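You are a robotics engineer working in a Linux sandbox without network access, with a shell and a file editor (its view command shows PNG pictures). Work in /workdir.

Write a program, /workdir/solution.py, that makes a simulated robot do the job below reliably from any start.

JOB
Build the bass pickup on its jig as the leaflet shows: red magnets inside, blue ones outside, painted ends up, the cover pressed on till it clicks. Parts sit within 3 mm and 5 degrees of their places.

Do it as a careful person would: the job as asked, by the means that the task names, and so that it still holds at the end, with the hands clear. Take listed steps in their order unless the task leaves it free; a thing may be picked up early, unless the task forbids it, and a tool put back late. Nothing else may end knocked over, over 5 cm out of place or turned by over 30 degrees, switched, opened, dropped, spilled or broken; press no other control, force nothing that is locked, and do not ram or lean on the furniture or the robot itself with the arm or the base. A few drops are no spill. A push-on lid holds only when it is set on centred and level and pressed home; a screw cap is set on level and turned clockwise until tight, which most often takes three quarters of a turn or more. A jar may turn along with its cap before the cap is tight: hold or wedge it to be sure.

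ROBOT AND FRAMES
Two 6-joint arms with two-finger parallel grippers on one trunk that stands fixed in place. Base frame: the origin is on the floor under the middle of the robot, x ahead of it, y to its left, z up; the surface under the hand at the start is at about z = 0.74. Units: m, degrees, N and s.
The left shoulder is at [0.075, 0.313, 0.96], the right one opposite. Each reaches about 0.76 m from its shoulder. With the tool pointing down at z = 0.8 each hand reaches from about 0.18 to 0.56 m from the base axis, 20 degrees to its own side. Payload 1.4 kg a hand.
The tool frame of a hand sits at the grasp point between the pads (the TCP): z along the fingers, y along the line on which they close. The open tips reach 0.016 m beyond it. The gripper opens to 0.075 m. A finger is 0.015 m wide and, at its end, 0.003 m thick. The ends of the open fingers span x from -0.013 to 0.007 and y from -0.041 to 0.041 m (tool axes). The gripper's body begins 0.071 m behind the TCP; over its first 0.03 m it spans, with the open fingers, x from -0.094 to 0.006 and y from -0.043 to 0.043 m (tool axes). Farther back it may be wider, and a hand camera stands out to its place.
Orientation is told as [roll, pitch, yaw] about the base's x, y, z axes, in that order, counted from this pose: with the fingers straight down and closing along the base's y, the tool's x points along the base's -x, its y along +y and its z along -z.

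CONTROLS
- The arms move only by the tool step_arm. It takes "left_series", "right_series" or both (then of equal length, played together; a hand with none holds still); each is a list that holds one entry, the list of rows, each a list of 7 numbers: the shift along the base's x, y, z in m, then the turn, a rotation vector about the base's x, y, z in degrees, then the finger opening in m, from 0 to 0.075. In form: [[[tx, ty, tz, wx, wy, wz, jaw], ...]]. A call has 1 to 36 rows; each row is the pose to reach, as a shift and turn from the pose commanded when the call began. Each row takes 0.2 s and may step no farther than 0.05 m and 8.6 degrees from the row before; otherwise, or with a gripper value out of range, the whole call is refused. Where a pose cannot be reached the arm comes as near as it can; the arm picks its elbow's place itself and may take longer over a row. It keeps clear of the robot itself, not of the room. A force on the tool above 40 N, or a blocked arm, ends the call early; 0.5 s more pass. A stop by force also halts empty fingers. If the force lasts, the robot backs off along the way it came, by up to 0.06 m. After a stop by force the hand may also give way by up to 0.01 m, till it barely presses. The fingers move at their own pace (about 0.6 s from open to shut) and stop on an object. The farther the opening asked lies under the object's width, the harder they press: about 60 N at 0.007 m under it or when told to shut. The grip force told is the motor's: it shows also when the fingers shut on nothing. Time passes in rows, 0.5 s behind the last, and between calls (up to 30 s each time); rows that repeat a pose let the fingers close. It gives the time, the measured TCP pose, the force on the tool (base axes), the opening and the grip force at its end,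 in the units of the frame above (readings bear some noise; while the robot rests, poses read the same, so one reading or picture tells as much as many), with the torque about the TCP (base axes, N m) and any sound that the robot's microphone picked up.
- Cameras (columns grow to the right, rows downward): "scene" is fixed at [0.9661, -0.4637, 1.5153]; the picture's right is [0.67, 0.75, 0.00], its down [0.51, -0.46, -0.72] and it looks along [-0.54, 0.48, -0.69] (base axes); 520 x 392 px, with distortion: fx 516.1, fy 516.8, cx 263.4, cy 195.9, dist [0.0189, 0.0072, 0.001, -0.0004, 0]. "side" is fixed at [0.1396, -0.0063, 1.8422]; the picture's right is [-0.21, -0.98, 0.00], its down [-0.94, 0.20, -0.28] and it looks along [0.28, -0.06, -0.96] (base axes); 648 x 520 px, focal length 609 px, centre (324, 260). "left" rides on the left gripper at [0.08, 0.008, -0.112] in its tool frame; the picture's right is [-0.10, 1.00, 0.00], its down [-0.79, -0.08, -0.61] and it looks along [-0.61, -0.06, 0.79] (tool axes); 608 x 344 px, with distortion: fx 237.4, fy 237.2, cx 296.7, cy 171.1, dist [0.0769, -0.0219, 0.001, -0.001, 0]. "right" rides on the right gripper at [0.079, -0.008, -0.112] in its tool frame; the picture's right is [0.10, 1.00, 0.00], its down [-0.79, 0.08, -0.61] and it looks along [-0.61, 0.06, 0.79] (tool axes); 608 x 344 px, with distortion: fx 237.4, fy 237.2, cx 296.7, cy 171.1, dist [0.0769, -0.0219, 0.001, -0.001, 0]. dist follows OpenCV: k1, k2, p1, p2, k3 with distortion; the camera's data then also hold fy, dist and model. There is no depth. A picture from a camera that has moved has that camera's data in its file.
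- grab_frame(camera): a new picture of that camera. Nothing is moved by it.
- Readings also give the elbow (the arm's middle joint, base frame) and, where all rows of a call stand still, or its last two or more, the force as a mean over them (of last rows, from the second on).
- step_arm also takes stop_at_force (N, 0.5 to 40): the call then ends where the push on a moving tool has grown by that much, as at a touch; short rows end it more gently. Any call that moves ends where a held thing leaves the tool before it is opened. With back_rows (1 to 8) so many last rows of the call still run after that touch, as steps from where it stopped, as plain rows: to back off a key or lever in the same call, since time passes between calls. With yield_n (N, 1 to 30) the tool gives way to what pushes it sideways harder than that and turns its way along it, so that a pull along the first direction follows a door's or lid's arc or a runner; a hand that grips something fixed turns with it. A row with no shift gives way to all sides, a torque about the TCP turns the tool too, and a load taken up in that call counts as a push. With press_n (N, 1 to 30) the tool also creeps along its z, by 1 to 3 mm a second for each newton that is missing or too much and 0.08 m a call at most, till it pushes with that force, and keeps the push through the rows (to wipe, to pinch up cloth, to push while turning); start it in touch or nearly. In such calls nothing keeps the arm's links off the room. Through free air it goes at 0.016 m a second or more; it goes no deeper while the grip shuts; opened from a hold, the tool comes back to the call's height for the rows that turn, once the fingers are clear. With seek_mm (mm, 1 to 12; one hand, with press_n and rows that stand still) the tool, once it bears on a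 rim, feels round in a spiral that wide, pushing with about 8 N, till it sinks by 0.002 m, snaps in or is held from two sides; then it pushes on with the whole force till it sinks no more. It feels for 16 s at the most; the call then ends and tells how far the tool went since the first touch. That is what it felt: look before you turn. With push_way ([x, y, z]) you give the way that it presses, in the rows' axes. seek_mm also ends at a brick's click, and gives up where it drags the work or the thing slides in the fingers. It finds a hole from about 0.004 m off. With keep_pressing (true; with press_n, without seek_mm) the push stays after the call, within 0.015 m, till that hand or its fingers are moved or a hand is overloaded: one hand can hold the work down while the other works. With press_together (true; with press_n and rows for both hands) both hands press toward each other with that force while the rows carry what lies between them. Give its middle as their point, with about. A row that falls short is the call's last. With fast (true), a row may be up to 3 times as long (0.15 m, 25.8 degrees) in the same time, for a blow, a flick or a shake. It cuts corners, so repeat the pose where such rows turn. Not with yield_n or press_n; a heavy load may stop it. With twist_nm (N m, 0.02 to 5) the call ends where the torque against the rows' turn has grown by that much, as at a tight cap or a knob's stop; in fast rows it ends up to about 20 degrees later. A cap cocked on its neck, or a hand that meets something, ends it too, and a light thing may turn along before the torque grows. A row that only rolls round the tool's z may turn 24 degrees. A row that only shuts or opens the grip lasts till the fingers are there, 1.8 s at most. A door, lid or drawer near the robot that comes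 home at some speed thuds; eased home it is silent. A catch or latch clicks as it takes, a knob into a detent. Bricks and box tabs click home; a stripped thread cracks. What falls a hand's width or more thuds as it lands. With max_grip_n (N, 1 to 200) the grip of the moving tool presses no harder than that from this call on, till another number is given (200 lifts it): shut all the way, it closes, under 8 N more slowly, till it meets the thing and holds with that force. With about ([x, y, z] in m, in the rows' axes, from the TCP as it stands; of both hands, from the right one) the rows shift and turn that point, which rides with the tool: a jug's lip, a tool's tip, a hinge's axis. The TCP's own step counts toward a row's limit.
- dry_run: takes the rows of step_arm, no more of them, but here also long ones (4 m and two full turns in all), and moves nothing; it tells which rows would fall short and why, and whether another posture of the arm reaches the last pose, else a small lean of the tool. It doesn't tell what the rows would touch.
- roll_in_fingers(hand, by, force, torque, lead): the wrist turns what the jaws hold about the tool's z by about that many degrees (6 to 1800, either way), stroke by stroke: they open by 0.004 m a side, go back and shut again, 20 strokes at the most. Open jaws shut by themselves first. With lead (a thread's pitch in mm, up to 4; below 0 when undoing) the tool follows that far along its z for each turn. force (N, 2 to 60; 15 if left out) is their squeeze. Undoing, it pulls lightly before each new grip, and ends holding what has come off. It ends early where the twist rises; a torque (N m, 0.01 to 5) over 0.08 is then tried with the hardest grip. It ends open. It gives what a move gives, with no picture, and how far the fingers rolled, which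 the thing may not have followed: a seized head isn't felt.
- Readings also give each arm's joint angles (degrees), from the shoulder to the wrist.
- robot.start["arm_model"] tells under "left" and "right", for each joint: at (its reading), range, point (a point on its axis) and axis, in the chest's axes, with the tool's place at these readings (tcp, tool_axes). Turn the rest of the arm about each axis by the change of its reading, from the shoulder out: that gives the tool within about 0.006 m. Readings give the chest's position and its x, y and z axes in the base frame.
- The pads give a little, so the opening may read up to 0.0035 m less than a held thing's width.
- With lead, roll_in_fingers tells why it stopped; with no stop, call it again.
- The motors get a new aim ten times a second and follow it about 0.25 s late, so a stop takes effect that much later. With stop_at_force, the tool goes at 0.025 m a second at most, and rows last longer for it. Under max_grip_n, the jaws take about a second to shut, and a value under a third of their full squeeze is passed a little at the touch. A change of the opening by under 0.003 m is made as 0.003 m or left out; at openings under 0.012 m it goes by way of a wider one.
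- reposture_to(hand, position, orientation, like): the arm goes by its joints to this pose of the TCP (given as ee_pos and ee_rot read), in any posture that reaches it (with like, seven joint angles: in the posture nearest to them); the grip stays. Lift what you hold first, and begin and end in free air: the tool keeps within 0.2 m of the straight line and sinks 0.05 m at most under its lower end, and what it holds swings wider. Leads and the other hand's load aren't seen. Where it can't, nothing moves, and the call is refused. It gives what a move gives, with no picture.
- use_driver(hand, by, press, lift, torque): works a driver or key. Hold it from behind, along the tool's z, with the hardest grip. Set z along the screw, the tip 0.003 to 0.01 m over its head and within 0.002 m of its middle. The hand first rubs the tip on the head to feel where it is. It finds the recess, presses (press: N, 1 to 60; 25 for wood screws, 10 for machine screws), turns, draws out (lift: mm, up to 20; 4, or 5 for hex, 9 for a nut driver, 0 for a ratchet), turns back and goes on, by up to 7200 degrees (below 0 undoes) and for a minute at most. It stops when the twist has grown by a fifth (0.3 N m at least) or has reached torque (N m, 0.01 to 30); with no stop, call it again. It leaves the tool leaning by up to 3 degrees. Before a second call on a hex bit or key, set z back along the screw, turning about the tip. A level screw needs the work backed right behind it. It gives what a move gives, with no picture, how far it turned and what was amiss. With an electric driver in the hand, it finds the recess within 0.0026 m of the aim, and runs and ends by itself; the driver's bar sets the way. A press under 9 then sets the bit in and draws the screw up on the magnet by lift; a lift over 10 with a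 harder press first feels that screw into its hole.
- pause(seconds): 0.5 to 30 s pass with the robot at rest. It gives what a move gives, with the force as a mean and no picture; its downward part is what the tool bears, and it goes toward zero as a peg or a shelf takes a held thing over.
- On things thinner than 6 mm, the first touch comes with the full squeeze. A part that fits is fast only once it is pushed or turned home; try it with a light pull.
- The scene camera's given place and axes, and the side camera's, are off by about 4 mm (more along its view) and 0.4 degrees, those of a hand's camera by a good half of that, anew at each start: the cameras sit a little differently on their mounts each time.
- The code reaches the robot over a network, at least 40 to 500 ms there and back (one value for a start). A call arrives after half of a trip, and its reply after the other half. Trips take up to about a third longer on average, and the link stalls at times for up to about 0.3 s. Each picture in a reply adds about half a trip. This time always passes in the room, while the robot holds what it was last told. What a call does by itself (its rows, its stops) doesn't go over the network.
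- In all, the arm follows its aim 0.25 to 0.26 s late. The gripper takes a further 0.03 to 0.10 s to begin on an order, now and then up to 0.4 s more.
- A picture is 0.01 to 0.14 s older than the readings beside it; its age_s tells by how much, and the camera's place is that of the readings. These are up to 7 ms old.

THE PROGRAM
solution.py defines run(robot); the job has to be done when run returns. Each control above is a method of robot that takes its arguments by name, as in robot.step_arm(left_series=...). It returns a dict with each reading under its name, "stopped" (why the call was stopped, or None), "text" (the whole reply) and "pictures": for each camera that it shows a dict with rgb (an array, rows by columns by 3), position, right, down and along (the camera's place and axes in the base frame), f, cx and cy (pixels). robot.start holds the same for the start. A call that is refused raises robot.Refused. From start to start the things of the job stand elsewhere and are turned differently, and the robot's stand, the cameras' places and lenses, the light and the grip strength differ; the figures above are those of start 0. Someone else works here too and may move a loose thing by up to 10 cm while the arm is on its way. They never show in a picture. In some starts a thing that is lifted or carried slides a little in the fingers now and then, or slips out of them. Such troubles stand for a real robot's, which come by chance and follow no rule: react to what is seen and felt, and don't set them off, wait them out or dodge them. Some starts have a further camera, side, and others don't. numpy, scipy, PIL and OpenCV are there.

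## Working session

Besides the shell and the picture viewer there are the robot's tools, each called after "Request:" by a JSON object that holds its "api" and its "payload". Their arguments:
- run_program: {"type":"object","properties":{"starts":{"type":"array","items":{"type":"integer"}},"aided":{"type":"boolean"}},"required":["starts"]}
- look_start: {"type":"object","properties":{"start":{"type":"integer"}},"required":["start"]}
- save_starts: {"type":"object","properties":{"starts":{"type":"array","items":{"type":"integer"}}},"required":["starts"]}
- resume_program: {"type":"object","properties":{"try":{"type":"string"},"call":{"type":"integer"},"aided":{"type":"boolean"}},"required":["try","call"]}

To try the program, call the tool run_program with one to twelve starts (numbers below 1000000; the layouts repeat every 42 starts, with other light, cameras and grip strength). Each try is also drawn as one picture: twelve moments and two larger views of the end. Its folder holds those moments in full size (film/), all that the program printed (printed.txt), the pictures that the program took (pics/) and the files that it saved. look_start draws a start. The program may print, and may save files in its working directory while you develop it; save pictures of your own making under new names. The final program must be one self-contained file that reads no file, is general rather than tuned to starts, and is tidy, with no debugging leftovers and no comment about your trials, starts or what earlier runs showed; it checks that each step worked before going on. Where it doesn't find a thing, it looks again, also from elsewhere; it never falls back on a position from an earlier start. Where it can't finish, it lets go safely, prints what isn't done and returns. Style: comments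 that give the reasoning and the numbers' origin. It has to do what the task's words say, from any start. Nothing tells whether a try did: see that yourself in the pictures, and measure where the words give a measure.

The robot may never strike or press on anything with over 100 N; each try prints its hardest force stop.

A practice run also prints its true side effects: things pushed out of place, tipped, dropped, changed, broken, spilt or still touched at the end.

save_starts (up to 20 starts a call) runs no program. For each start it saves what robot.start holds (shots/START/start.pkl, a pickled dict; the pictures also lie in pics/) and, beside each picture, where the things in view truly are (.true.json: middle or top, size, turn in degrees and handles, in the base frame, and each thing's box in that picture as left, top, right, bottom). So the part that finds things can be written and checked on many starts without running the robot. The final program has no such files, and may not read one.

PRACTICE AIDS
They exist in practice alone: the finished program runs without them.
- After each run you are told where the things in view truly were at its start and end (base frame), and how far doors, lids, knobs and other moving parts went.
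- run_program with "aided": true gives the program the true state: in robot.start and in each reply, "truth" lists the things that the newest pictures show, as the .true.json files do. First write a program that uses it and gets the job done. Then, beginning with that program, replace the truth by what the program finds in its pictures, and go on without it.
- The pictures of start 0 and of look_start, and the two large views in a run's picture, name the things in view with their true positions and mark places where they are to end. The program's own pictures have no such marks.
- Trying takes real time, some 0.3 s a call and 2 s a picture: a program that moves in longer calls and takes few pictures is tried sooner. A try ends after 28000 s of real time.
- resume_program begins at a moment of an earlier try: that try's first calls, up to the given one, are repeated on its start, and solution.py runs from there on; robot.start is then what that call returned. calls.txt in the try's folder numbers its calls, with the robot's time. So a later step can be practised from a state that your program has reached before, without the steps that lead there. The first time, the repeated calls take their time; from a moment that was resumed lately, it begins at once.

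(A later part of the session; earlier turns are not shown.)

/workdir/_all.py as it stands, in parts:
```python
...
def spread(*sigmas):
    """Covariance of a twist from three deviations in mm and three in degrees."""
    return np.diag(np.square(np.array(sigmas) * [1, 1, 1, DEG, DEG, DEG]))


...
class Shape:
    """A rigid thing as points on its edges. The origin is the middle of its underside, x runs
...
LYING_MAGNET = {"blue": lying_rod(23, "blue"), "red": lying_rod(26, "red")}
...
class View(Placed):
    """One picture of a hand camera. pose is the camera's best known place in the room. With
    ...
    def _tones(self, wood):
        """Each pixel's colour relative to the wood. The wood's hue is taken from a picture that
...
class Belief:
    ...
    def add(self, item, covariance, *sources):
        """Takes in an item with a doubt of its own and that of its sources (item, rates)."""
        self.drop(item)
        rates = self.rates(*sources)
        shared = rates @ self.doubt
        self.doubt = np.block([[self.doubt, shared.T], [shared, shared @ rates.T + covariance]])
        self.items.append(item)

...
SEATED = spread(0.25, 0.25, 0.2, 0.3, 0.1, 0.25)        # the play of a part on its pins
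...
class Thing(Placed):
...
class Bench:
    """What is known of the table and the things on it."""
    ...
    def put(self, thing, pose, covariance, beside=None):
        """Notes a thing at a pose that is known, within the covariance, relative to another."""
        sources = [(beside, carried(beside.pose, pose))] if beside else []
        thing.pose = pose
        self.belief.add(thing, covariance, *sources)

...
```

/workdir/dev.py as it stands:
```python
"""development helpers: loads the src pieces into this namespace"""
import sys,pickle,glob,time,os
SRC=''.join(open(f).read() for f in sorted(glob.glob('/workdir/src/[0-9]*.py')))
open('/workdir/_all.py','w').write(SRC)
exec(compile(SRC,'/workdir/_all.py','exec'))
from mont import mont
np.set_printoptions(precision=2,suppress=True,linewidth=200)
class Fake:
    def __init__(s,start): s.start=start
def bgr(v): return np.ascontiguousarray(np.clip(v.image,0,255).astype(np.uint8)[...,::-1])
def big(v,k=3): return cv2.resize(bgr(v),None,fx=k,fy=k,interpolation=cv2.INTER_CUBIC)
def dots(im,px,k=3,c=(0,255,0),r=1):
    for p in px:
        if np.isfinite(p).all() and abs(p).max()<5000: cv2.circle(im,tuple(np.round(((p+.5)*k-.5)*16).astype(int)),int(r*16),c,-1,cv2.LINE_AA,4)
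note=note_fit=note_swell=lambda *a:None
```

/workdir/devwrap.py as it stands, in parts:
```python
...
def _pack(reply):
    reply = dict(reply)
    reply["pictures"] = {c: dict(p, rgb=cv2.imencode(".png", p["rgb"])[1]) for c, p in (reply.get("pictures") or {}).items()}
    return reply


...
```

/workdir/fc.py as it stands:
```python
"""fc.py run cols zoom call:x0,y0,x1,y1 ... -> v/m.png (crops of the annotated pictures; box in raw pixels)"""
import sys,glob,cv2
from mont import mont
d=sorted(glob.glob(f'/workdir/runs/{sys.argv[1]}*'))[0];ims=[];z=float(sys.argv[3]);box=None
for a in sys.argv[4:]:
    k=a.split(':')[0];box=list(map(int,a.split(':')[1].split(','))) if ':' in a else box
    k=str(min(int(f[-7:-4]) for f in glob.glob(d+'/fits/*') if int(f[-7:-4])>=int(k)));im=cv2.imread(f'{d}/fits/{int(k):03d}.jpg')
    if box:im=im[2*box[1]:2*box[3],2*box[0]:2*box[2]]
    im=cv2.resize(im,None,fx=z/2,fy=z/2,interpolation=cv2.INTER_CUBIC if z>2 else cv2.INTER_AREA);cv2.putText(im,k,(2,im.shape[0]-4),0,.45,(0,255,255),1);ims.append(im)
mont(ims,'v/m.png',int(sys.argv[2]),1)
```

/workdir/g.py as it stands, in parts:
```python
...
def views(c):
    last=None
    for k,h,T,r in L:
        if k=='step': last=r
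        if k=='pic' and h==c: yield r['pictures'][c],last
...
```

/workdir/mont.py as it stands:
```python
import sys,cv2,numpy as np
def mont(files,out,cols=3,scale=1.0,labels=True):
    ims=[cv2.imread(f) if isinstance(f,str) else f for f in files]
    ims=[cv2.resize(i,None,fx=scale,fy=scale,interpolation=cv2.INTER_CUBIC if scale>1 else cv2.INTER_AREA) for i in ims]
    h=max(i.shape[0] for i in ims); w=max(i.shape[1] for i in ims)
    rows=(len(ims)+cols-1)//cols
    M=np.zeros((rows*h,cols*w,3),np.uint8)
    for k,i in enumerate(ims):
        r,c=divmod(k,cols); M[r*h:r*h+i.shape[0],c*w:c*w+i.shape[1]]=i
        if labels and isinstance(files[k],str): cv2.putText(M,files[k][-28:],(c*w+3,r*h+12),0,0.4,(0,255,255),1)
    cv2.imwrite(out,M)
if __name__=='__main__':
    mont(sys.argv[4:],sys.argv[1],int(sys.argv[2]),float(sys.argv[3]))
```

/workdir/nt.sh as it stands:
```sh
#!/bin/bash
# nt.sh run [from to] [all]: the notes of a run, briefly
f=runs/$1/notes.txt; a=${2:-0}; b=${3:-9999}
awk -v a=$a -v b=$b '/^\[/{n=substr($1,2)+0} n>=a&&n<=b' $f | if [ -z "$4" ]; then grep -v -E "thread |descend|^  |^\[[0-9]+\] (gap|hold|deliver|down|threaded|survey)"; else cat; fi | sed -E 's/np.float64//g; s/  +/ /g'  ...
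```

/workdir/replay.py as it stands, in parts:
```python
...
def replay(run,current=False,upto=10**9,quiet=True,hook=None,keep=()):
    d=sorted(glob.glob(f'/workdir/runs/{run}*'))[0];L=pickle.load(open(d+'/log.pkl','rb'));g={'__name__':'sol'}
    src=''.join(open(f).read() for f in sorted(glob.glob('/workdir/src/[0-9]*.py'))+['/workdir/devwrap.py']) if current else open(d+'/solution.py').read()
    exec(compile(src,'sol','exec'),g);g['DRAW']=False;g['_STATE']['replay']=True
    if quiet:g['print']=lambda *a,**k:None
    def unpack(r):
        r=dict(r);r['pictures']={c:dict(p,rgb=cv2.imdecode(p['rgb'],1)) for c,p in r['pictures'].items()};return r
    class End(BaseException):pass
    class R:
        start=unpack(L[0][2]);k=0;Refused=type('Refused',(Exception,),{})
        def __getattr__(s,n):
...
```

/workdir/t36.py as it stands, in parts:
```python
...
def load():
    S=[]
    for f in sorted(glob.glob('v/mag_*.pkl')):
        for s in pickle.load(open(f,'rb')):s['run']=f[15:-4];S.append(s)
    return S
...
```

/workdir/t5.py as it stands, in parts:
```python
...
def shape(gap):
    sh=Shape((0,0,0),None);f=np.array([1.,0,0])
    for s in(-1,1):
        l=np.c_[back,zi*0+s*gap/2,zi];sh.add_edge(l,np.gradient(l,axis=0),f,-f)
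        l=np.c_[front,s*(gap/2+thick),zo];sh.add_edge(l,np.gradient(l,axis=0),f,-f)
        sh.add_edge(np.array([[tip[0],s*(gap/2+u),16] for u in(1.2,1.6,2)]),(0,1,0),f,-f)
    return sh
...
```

View /workdir/runs/035_start43/film.png

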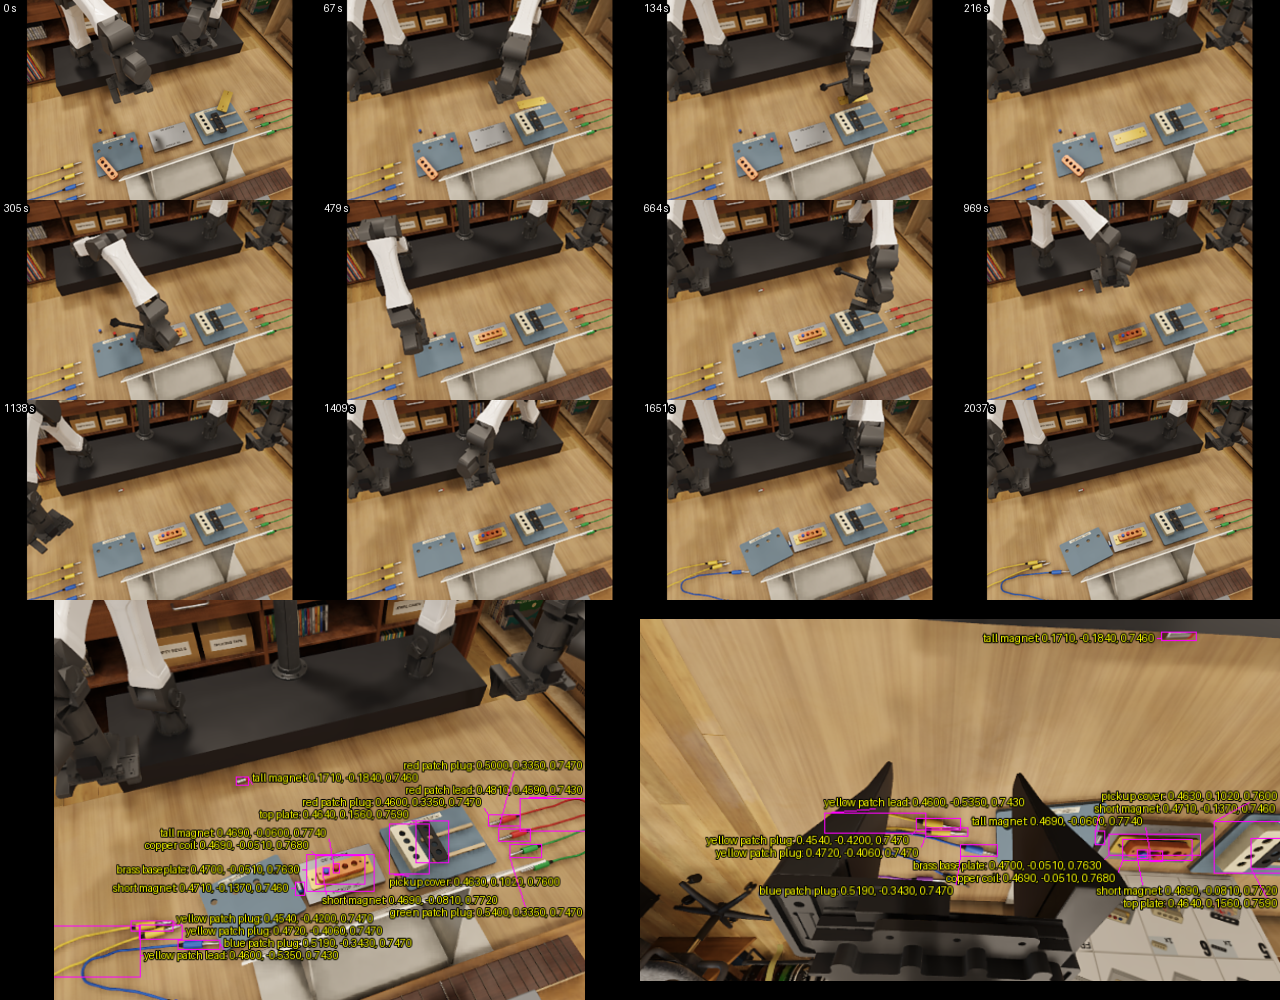

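```bash
cd /workdir && python3 - <<'E'
import pickle,numpy as np
L=pickle.load(open('runs/035_start43/log.pkl','rb'))
for k in range(678,724):
    n,kw,r=L[k]
    if n!='grab_frame':
        a=[x for x in kw if x.endswith('series')];h=a[0].split('_')[0] if a else kw['hand']
        print(k,n[:4],h,round(r['t']),len(kw[a[0]][0]) if a else '',np.round(np.array(r[h+'_ee_pos'])*1000),r[h+'_ee_rot'],r[h+'_joint angles'],r[h+'_wrist_force'],r['stopped'] or '')
E
./nt.sh 035_start43 683 722 a | tail -22
```

```text
678 step right 1495 11 [ 398. -248.  850.] [-5.7, 3.9, -55.9] [2.3, 31.9, 0.0, 94.9, 60.1, 89.7, 58.0] [2.3, -0.7, -0.5] 
680 step right 1498 10 [ 391. -129.  849.] [-6.3, 1.5, -55.7] [20.8, 35.0, 0.0, 89.5, 62.0, 90.0, 76.4] [-1.3, -0.9, 0.1] 
682 step right 1502 9 [ 298. -137.  847.] [-6.1, -1.4, -75.3] [25.9, 14.5, 0.0, 119.9, 51.8, 90.2, 101.3] [2.8, 0.7, -0.3] 
684 step right 1516 18 [ 353. -144.  890.] [-3.1, 5.8, -5.6] [24.1, 30.2, 0.0, 88.3, 68.0, 89.8, 29.5] [-2.1, -0.2, -0.7] 
686 step right 1519 10 [ 336. -273.  893.] [-1.5, 6.4, -5.7] [4.2, 19.7, 0.0, 103.0, 63.9, 90.4, 9.9] [2.6, 0.5, 0.5] 
688 step right 1523 10 [ 335. -389.  893.] [1.1, 6.6, -5.6] [-16.2, 22.3, 0.0, 99.5, 64.9, 90.2, -10.5] [-2.3, 0.9, -0.3] 
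690 step right 1526 9 [ 235. -395.  944.] [1.8, 6.1, -5.2] [-24.1, -0.3, 0.0, 114.6, 72.0, 90.3, -18.8] [2.2, 0.5, 0.3] 
691 repo left 1527  [270. 399. 944.] [2.5, 0.2, -8.9] [-18.7, -0.7, 0.0, 113.7, 66.1, 92.3, -27.6] [0.4, 0.2, 0.7] 
692 step left 1532 22 [342.  37. 889.] [1.7, -0.3, -9.3] [40.4, 36.5, 0.0, 77.1, 67.0, 91.6, 31.1] [-1.9, 1.6, -0.2] 
694 step left 1536 10 [369. 164. 888.] [1.9, -0.2, -9.3] [22.9, 26.7, 0.0, 92.6, 61.0, 91.9, 13.7] [2.2, -0.9, 0.2] 
696 step left 1539 9 [369. 270. 890.] [1.9, 0.2, -8.8] [6.8, 21.0, 0.0, 100.4, 58.7, 91.9, -2.1] [2.3, -1.2, -0.1] 
698 step left 1548 9 [276. 311. 881.] [1.6, 0.1, -9.2] [0.1, 1.7, 0.0, 126.0, 52.1, 91.6, -9.1] [3.1, -0.2, 0.2] 
700 step left 1552 12 [269. 139. 877.] [1.8, -0.2, -9.1] [34.7, 11.9, 0.0, 115.5, 53.2, 91.7, 25.5] [-0.3, 1.4, 0.2] 
702 step left 1557 12 [260. -22. 879.] [1.4, -1.4, -9.0] [54.3, 33.1, 0.0, 84.7, 62.2, 92.0, 45.2] [0.0, 0.9, 0.7] 
704 step left 1563 25 [267. 397. 942.] [2.3, 0.7, -9.1] [-18.3, -0.8, 0.0, 114.4, 66.0, 92.4, -27.4] [2.6, 0.2, 0.4] 
705 repo right 1564  [ 233. -395.  943.] [1.9, 6.3, -5.3] [-24.3, -0.5, 0.0, 115.0, 72.1, 90.3, -18.9] [-0.2, -0.9, -0.5] 
706 step right 1566 7 [ 233. -404.  882.] [2.4, 6.9, -5.4] [-26.3, 5.4, 0.0, 123.7, 58.2, 90.3, -20.7] [0.8, -0.2, 0.4] 
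708 step right 1570 11 [ 261. -250.  883.] [-2.0, 6.7, -5.8] [10.7, 6.4, 0.0, 122.2, 58.4, 90.0, 16.4] [-1.9, -0.3, -0.1] 
710 step right 1574 11 [ 265. -104.  882.] [-4.7, 4.8, -5.6] [37.6, 19.3, 0.0, 106.0, 61.4, 90.2, 43.1] [-3.0, -1.7, -0.7] 
712 step right 1611 33 [ 555. -603.  819.] [0.8, -23.9, -38.3] [-31.4, 72.8, 0.0, 26.8, 56.6, 92.0, 6.3] [-0.2, 0.2, 0.9] 
714 step right 1614 10 [ 539. -604.  766.] [2.1, -20.6, -32.9] [-33.0, 73.7, 0.0, 36.6, 49.2, 87.8, -0.2] [-3.6, 3.1, 0.4] 
716 step right 1617 7 [ 541. -607.  736.] [3.6, -19.0, -30.8] [-33.7, 83.8, 0.0, 22.6, 54.8, 85.5, -2.7] [0.8, -0.8, 0.1] 
718 step right 1619 6 [ 547. -606.  748.] [3.9, -20.0, -30.8] [-33.4, 84.1, 0.0, 19.4, 56.7, 85.3, -2.5] [2.1, -0.9, -0.9] 
720 step right 1621 4 [ 550. -608.  752.] [4.0, -21.1, -30.8] [-33.4, 83.4, 0.0, 20.1, 55.6, 85.1, -2.4] [1.0, -0.3, 2.8] 
721 step right 1622 5 [ 550. -609.  752.] [3.9, -21.4, -30.8] [-33.4, 81.8, 0.0, 23.4, 53.6, 85.1, -2.4] [-2.0, 1.8, -0.2] 
722 step right 1624 4 [ 550. -609.  757.] [3.9, -21.9, -30.8] [-33.4, 80.0, 0.0, 26.1, 52.2, 85.1, -2.4] [-4.0, 1.4, 0.4] 
723 step right 1630 29 [ 329. -168.  894.] [-2.9, 5.1, -6.1] [22.2, 22.6, 0.0, 98.5, 64.7, 90.1, 28.2] [0.4, 0.5, -1.0] 
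 magnet board [ 494.40 -250.70 740.00] -87 0 
 baseplate [484.90 -34.70 756.10] -88 0 
 coil [484.50 -34.70 761.40] -88 0 
 top plate [469.10 171.20 757.10] -178 1 
 cover [470.80 117.10 749.90] -173 0 
 blue magnet [485.80 -63.90 761.40] -88 0 
 red magnet [485.00 -44.40 761.40] -88 0
[711] survey 
 jig [485.30 -34.90 740.00] -87 0 
 plate board [477.00 180.00 740.00] -87 0 
 magnet board [ 494.40 -250.70 740.00] -87 0 
 baseplate [484.90 -34.70 756.10] -88 0 
 coil [484.50 -34.70 761.40] -88 0 
 top plate [469.00 171.20 757.10] -178 1 
 cover [470.70 117.10 749.90] -173 0 
 blue magnet [485.70 -63.90 761.40] -88 0 
 red magnet [484.90 -44.40 761.40] -88 0 
 red magnet [606.60 143.10 740.00] 0 0 
 blue magnet [ 582.10 -596.50 739.80] 57 0
[711] route blue magnet right c15.2 lean-0 x0 z4.3 yaw-33 ->rest [350.00 0.00]
[717] descend blue magnet [-12.90 4.16 -19.08] -1.92
[719] TROUBLE the blue magnet is not where it was
```

```bash
cd /workdir && python3 fc.py 035_start43 2 1.3 711 713 715 717 719 723
```

```text
(no output)
```

View /workdir/v/m.png

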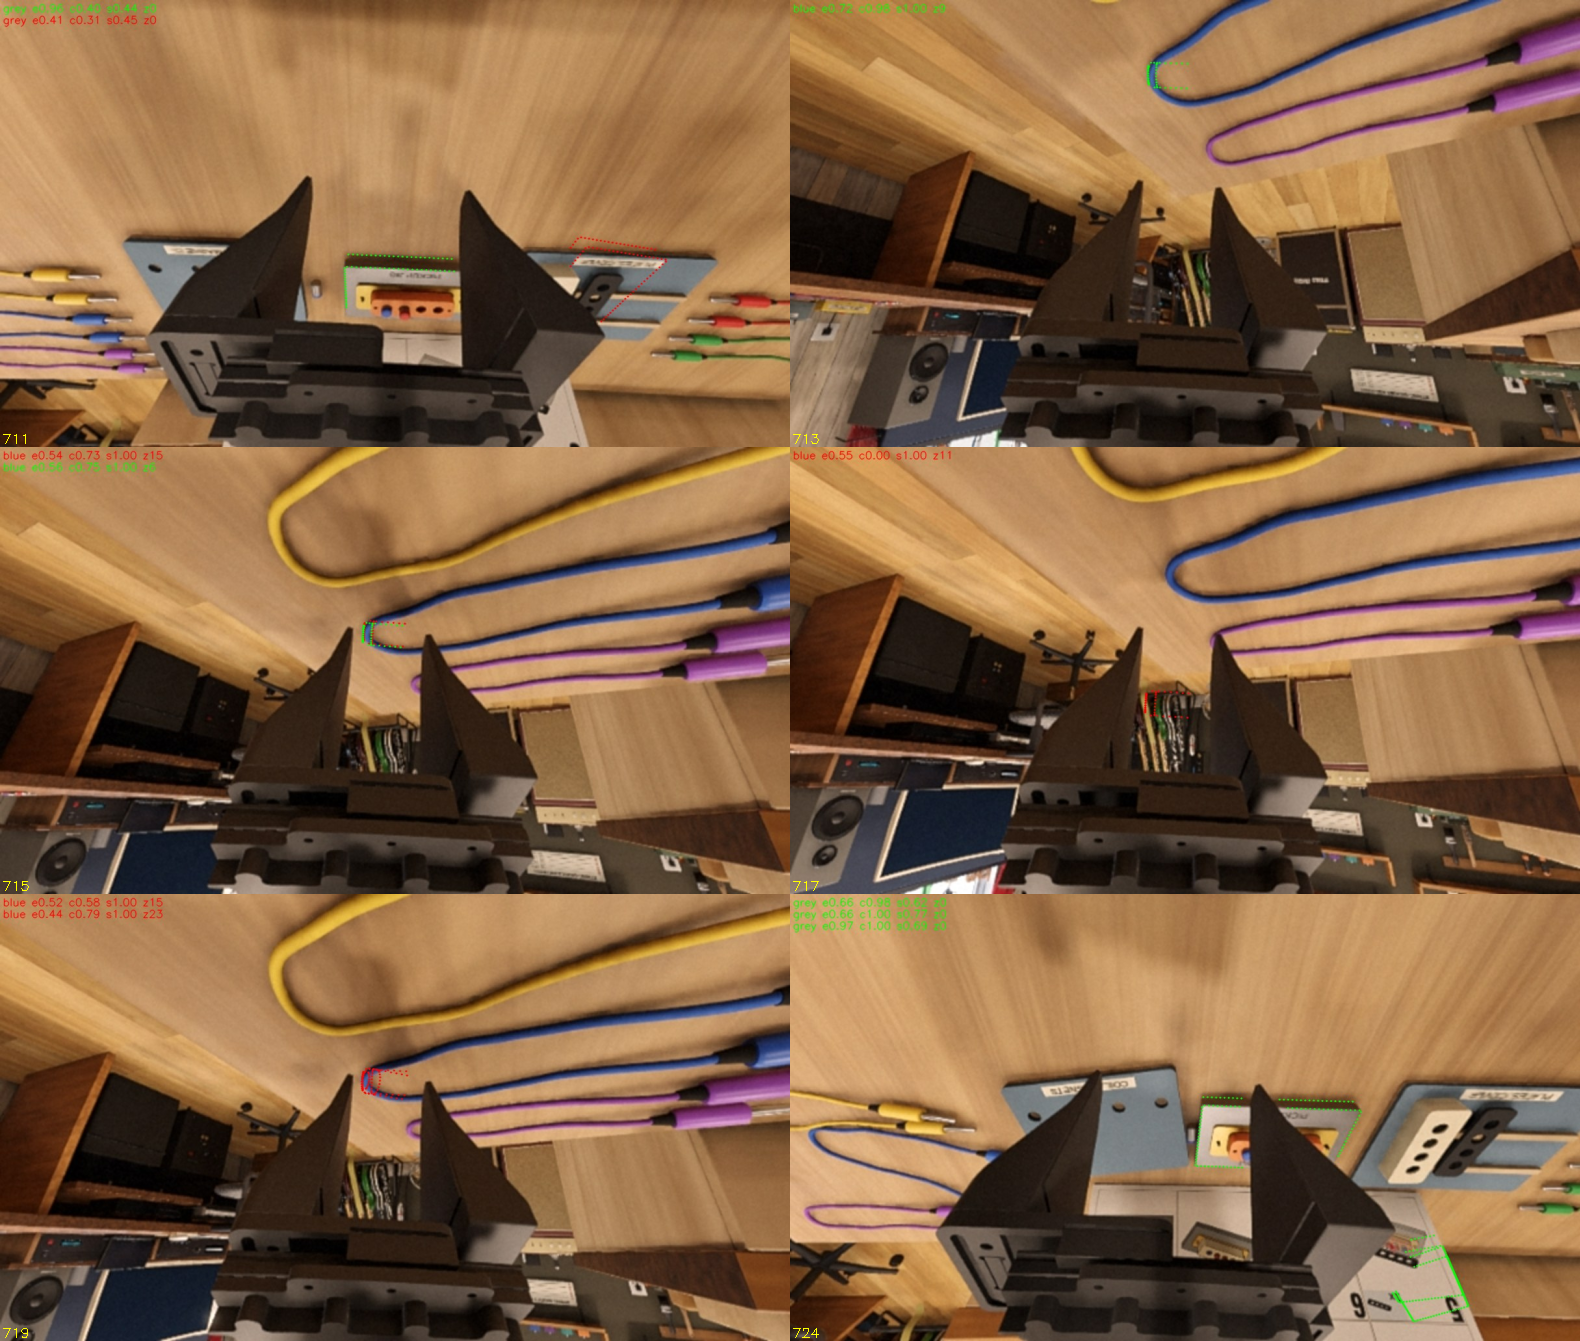

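```bash
cd /workdir && cat >> devwrap.py <<'E'


def _keep_surveys(g, folder):
    """saves what each round of a survey starts from"""
    find, survey, st = g["Bench"].find_slabs, g["Builder"].survey, {}
    def things(b): return [b.jig] + b.boards + b.plates + b.magnets
    def _survey(self):
        st["first"] = None
        survey(self)
    def _find(self, views):
        if st["first"] is None:
            st["first"] = [(t.pose, list(t.former), t.shape.kind) for t in things(self)]
        find(self, views)
        _os.makedirs(folder, exist_ok=True)
        _pickle.dump(dict(views=[dict(call=v.call, pose=v.pose, clear=np.packbits(v.clear > 0), wood=v.wood) for v in views], things=st["first"],
                          leaflet=self.leaflet and (self.leaflet.pose, self.leaflet.shape.size)), open(f"{folder}/{g['_STATE']['calls']:04d}.pkl", "wb"))
    g["Bench"].find_slabs, g["Builder"].survey = _find, _survey


if __name__ != "sol":
    _keep_surveys(globals(), "surveys")
E
cat > t48.py <<'E'
"""t48.py run [upto]: replays a run and pickles its surveys into its folder"""
import sys,pickle,numpy as np,os as _os,pickle as _pickle
from replay import replay
s=open('/workdir/devwrap.py').read();exec(s[s.index('def _keep_surveys'):s.index('if __name__ != "sol"')])
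run=sys.argv[1]
replay(run,upto=int(sys.argv[2]) if len(sys.argv)>2 else 10**9,hook=lambda g:_keep_surveys(g,f'/workdir/runs/{run}/surveys'))
E
cat > svl.py <<'E'
"""loads a pickled survey into a Bench and Views of the present src"""
from dev import *
_logs={}
def load_survey(f):
    D=pickle.load(open(f,'rb'));run=f.split('/')[-3]
    if run not in _logs:_logs.clear();_logs[run]=pickle.load(open(f'/workdir/runs/{run}/log.pkl','rb'))
    L=_logs[run];B=Bench();views=[]
    for t,(pose,former,kind) in zip([B.jig]+B.boards+B.plates+B.magnets,D['things']):
        t.former=former
        if kind=='lying':t.shape=LYING_MAGNET[t.shape.colour]
        if pose is not None:B.put(t,pose,SEATED)
    if D['leaflet']:B.leaflet=Thing('leaflet',Shape(D['leaflet'][1],None));B.put(B.leaflet,D['leaflet'][0],SEATED)
    for d in D['views']:
        p=list(L[d['call']][2]['pictures'].values())[0];v=View(dict(p,rgb=cv2.imdecode(p['rgb'],1)),None,d['wood'])
        v.clear=np.unpackbits(d['clear']).reshape(v.clear.shape).astype(np.float32);v.slopes*=v.clear[...,None];v.tones,_=v._tones(d['wood']);v.pose=d['pose'];v.call=d['call'];views.append(v)
        B.belief.add(v,spread(1,1,1,.2,.2,.2))
    return B,views
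E
cat > mk_sv.sh <<'E'
#!/bin/bash
for d in runs/$1*; do r=$(basename $d); k=$(grep -m1 " survey" $d/notes.txt | sed -E 's/\[([0-9]+)\].*/\1/'); [ -d $d/surveys ] || python3 t48.py $r $((k+1)); done
E
rm -rf sv
( (python3 t48.py 035_start43 730; python3 t48.py 035_start60 190; python3 t48.py 035_start47; python3 t48.py 034_start47 470; ./mk_sv.sh 031) > v/bg1.txt 2>&1 &
(python3 t48.py 035_start42 125; python3 t48.py 035_start44 750; python3 t48.py 035_start58 1170; ./mk_sv.sh 032; ./mk_sv.sh 030; python3 t48.py 027_start22) > v/bg2.txt 2>&1 & wait ); ./mk_sv.sh 034; ls runs/*/surveys/* | wc -l
```

```text
Still running in the background as job /tmp/bash_jobs.1000/a0ff3914fdfd (pid 11909).
```

```bash
cd /workdir && cat /tmp/bash_jobs.1000/a0ff3914fdfd/rc; tail -3 v/bg1.txt v/bg2.txt; ls runs/*/surveys 2>/dev/null | grep -c pkl; wc -l src/*; ps aux | grep python | head
```

```text
76
   294 src/1_base.py
   284 src/2_view.py
    61 src/2b_belief.py
   319 src/3_arm.py
   211 src/4_world.py
   176 src/5_plan.py
   499 src/6_job.py
  1844 total
agent    11967  0.0  0.0   4320  2676 ?        S    20:08   0:00 grep pythoncat: /tmp/bash_jobs.1000/a0ff3914fdfd/rc: No such file or directory
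tail: option used in invalid context -- 3
```

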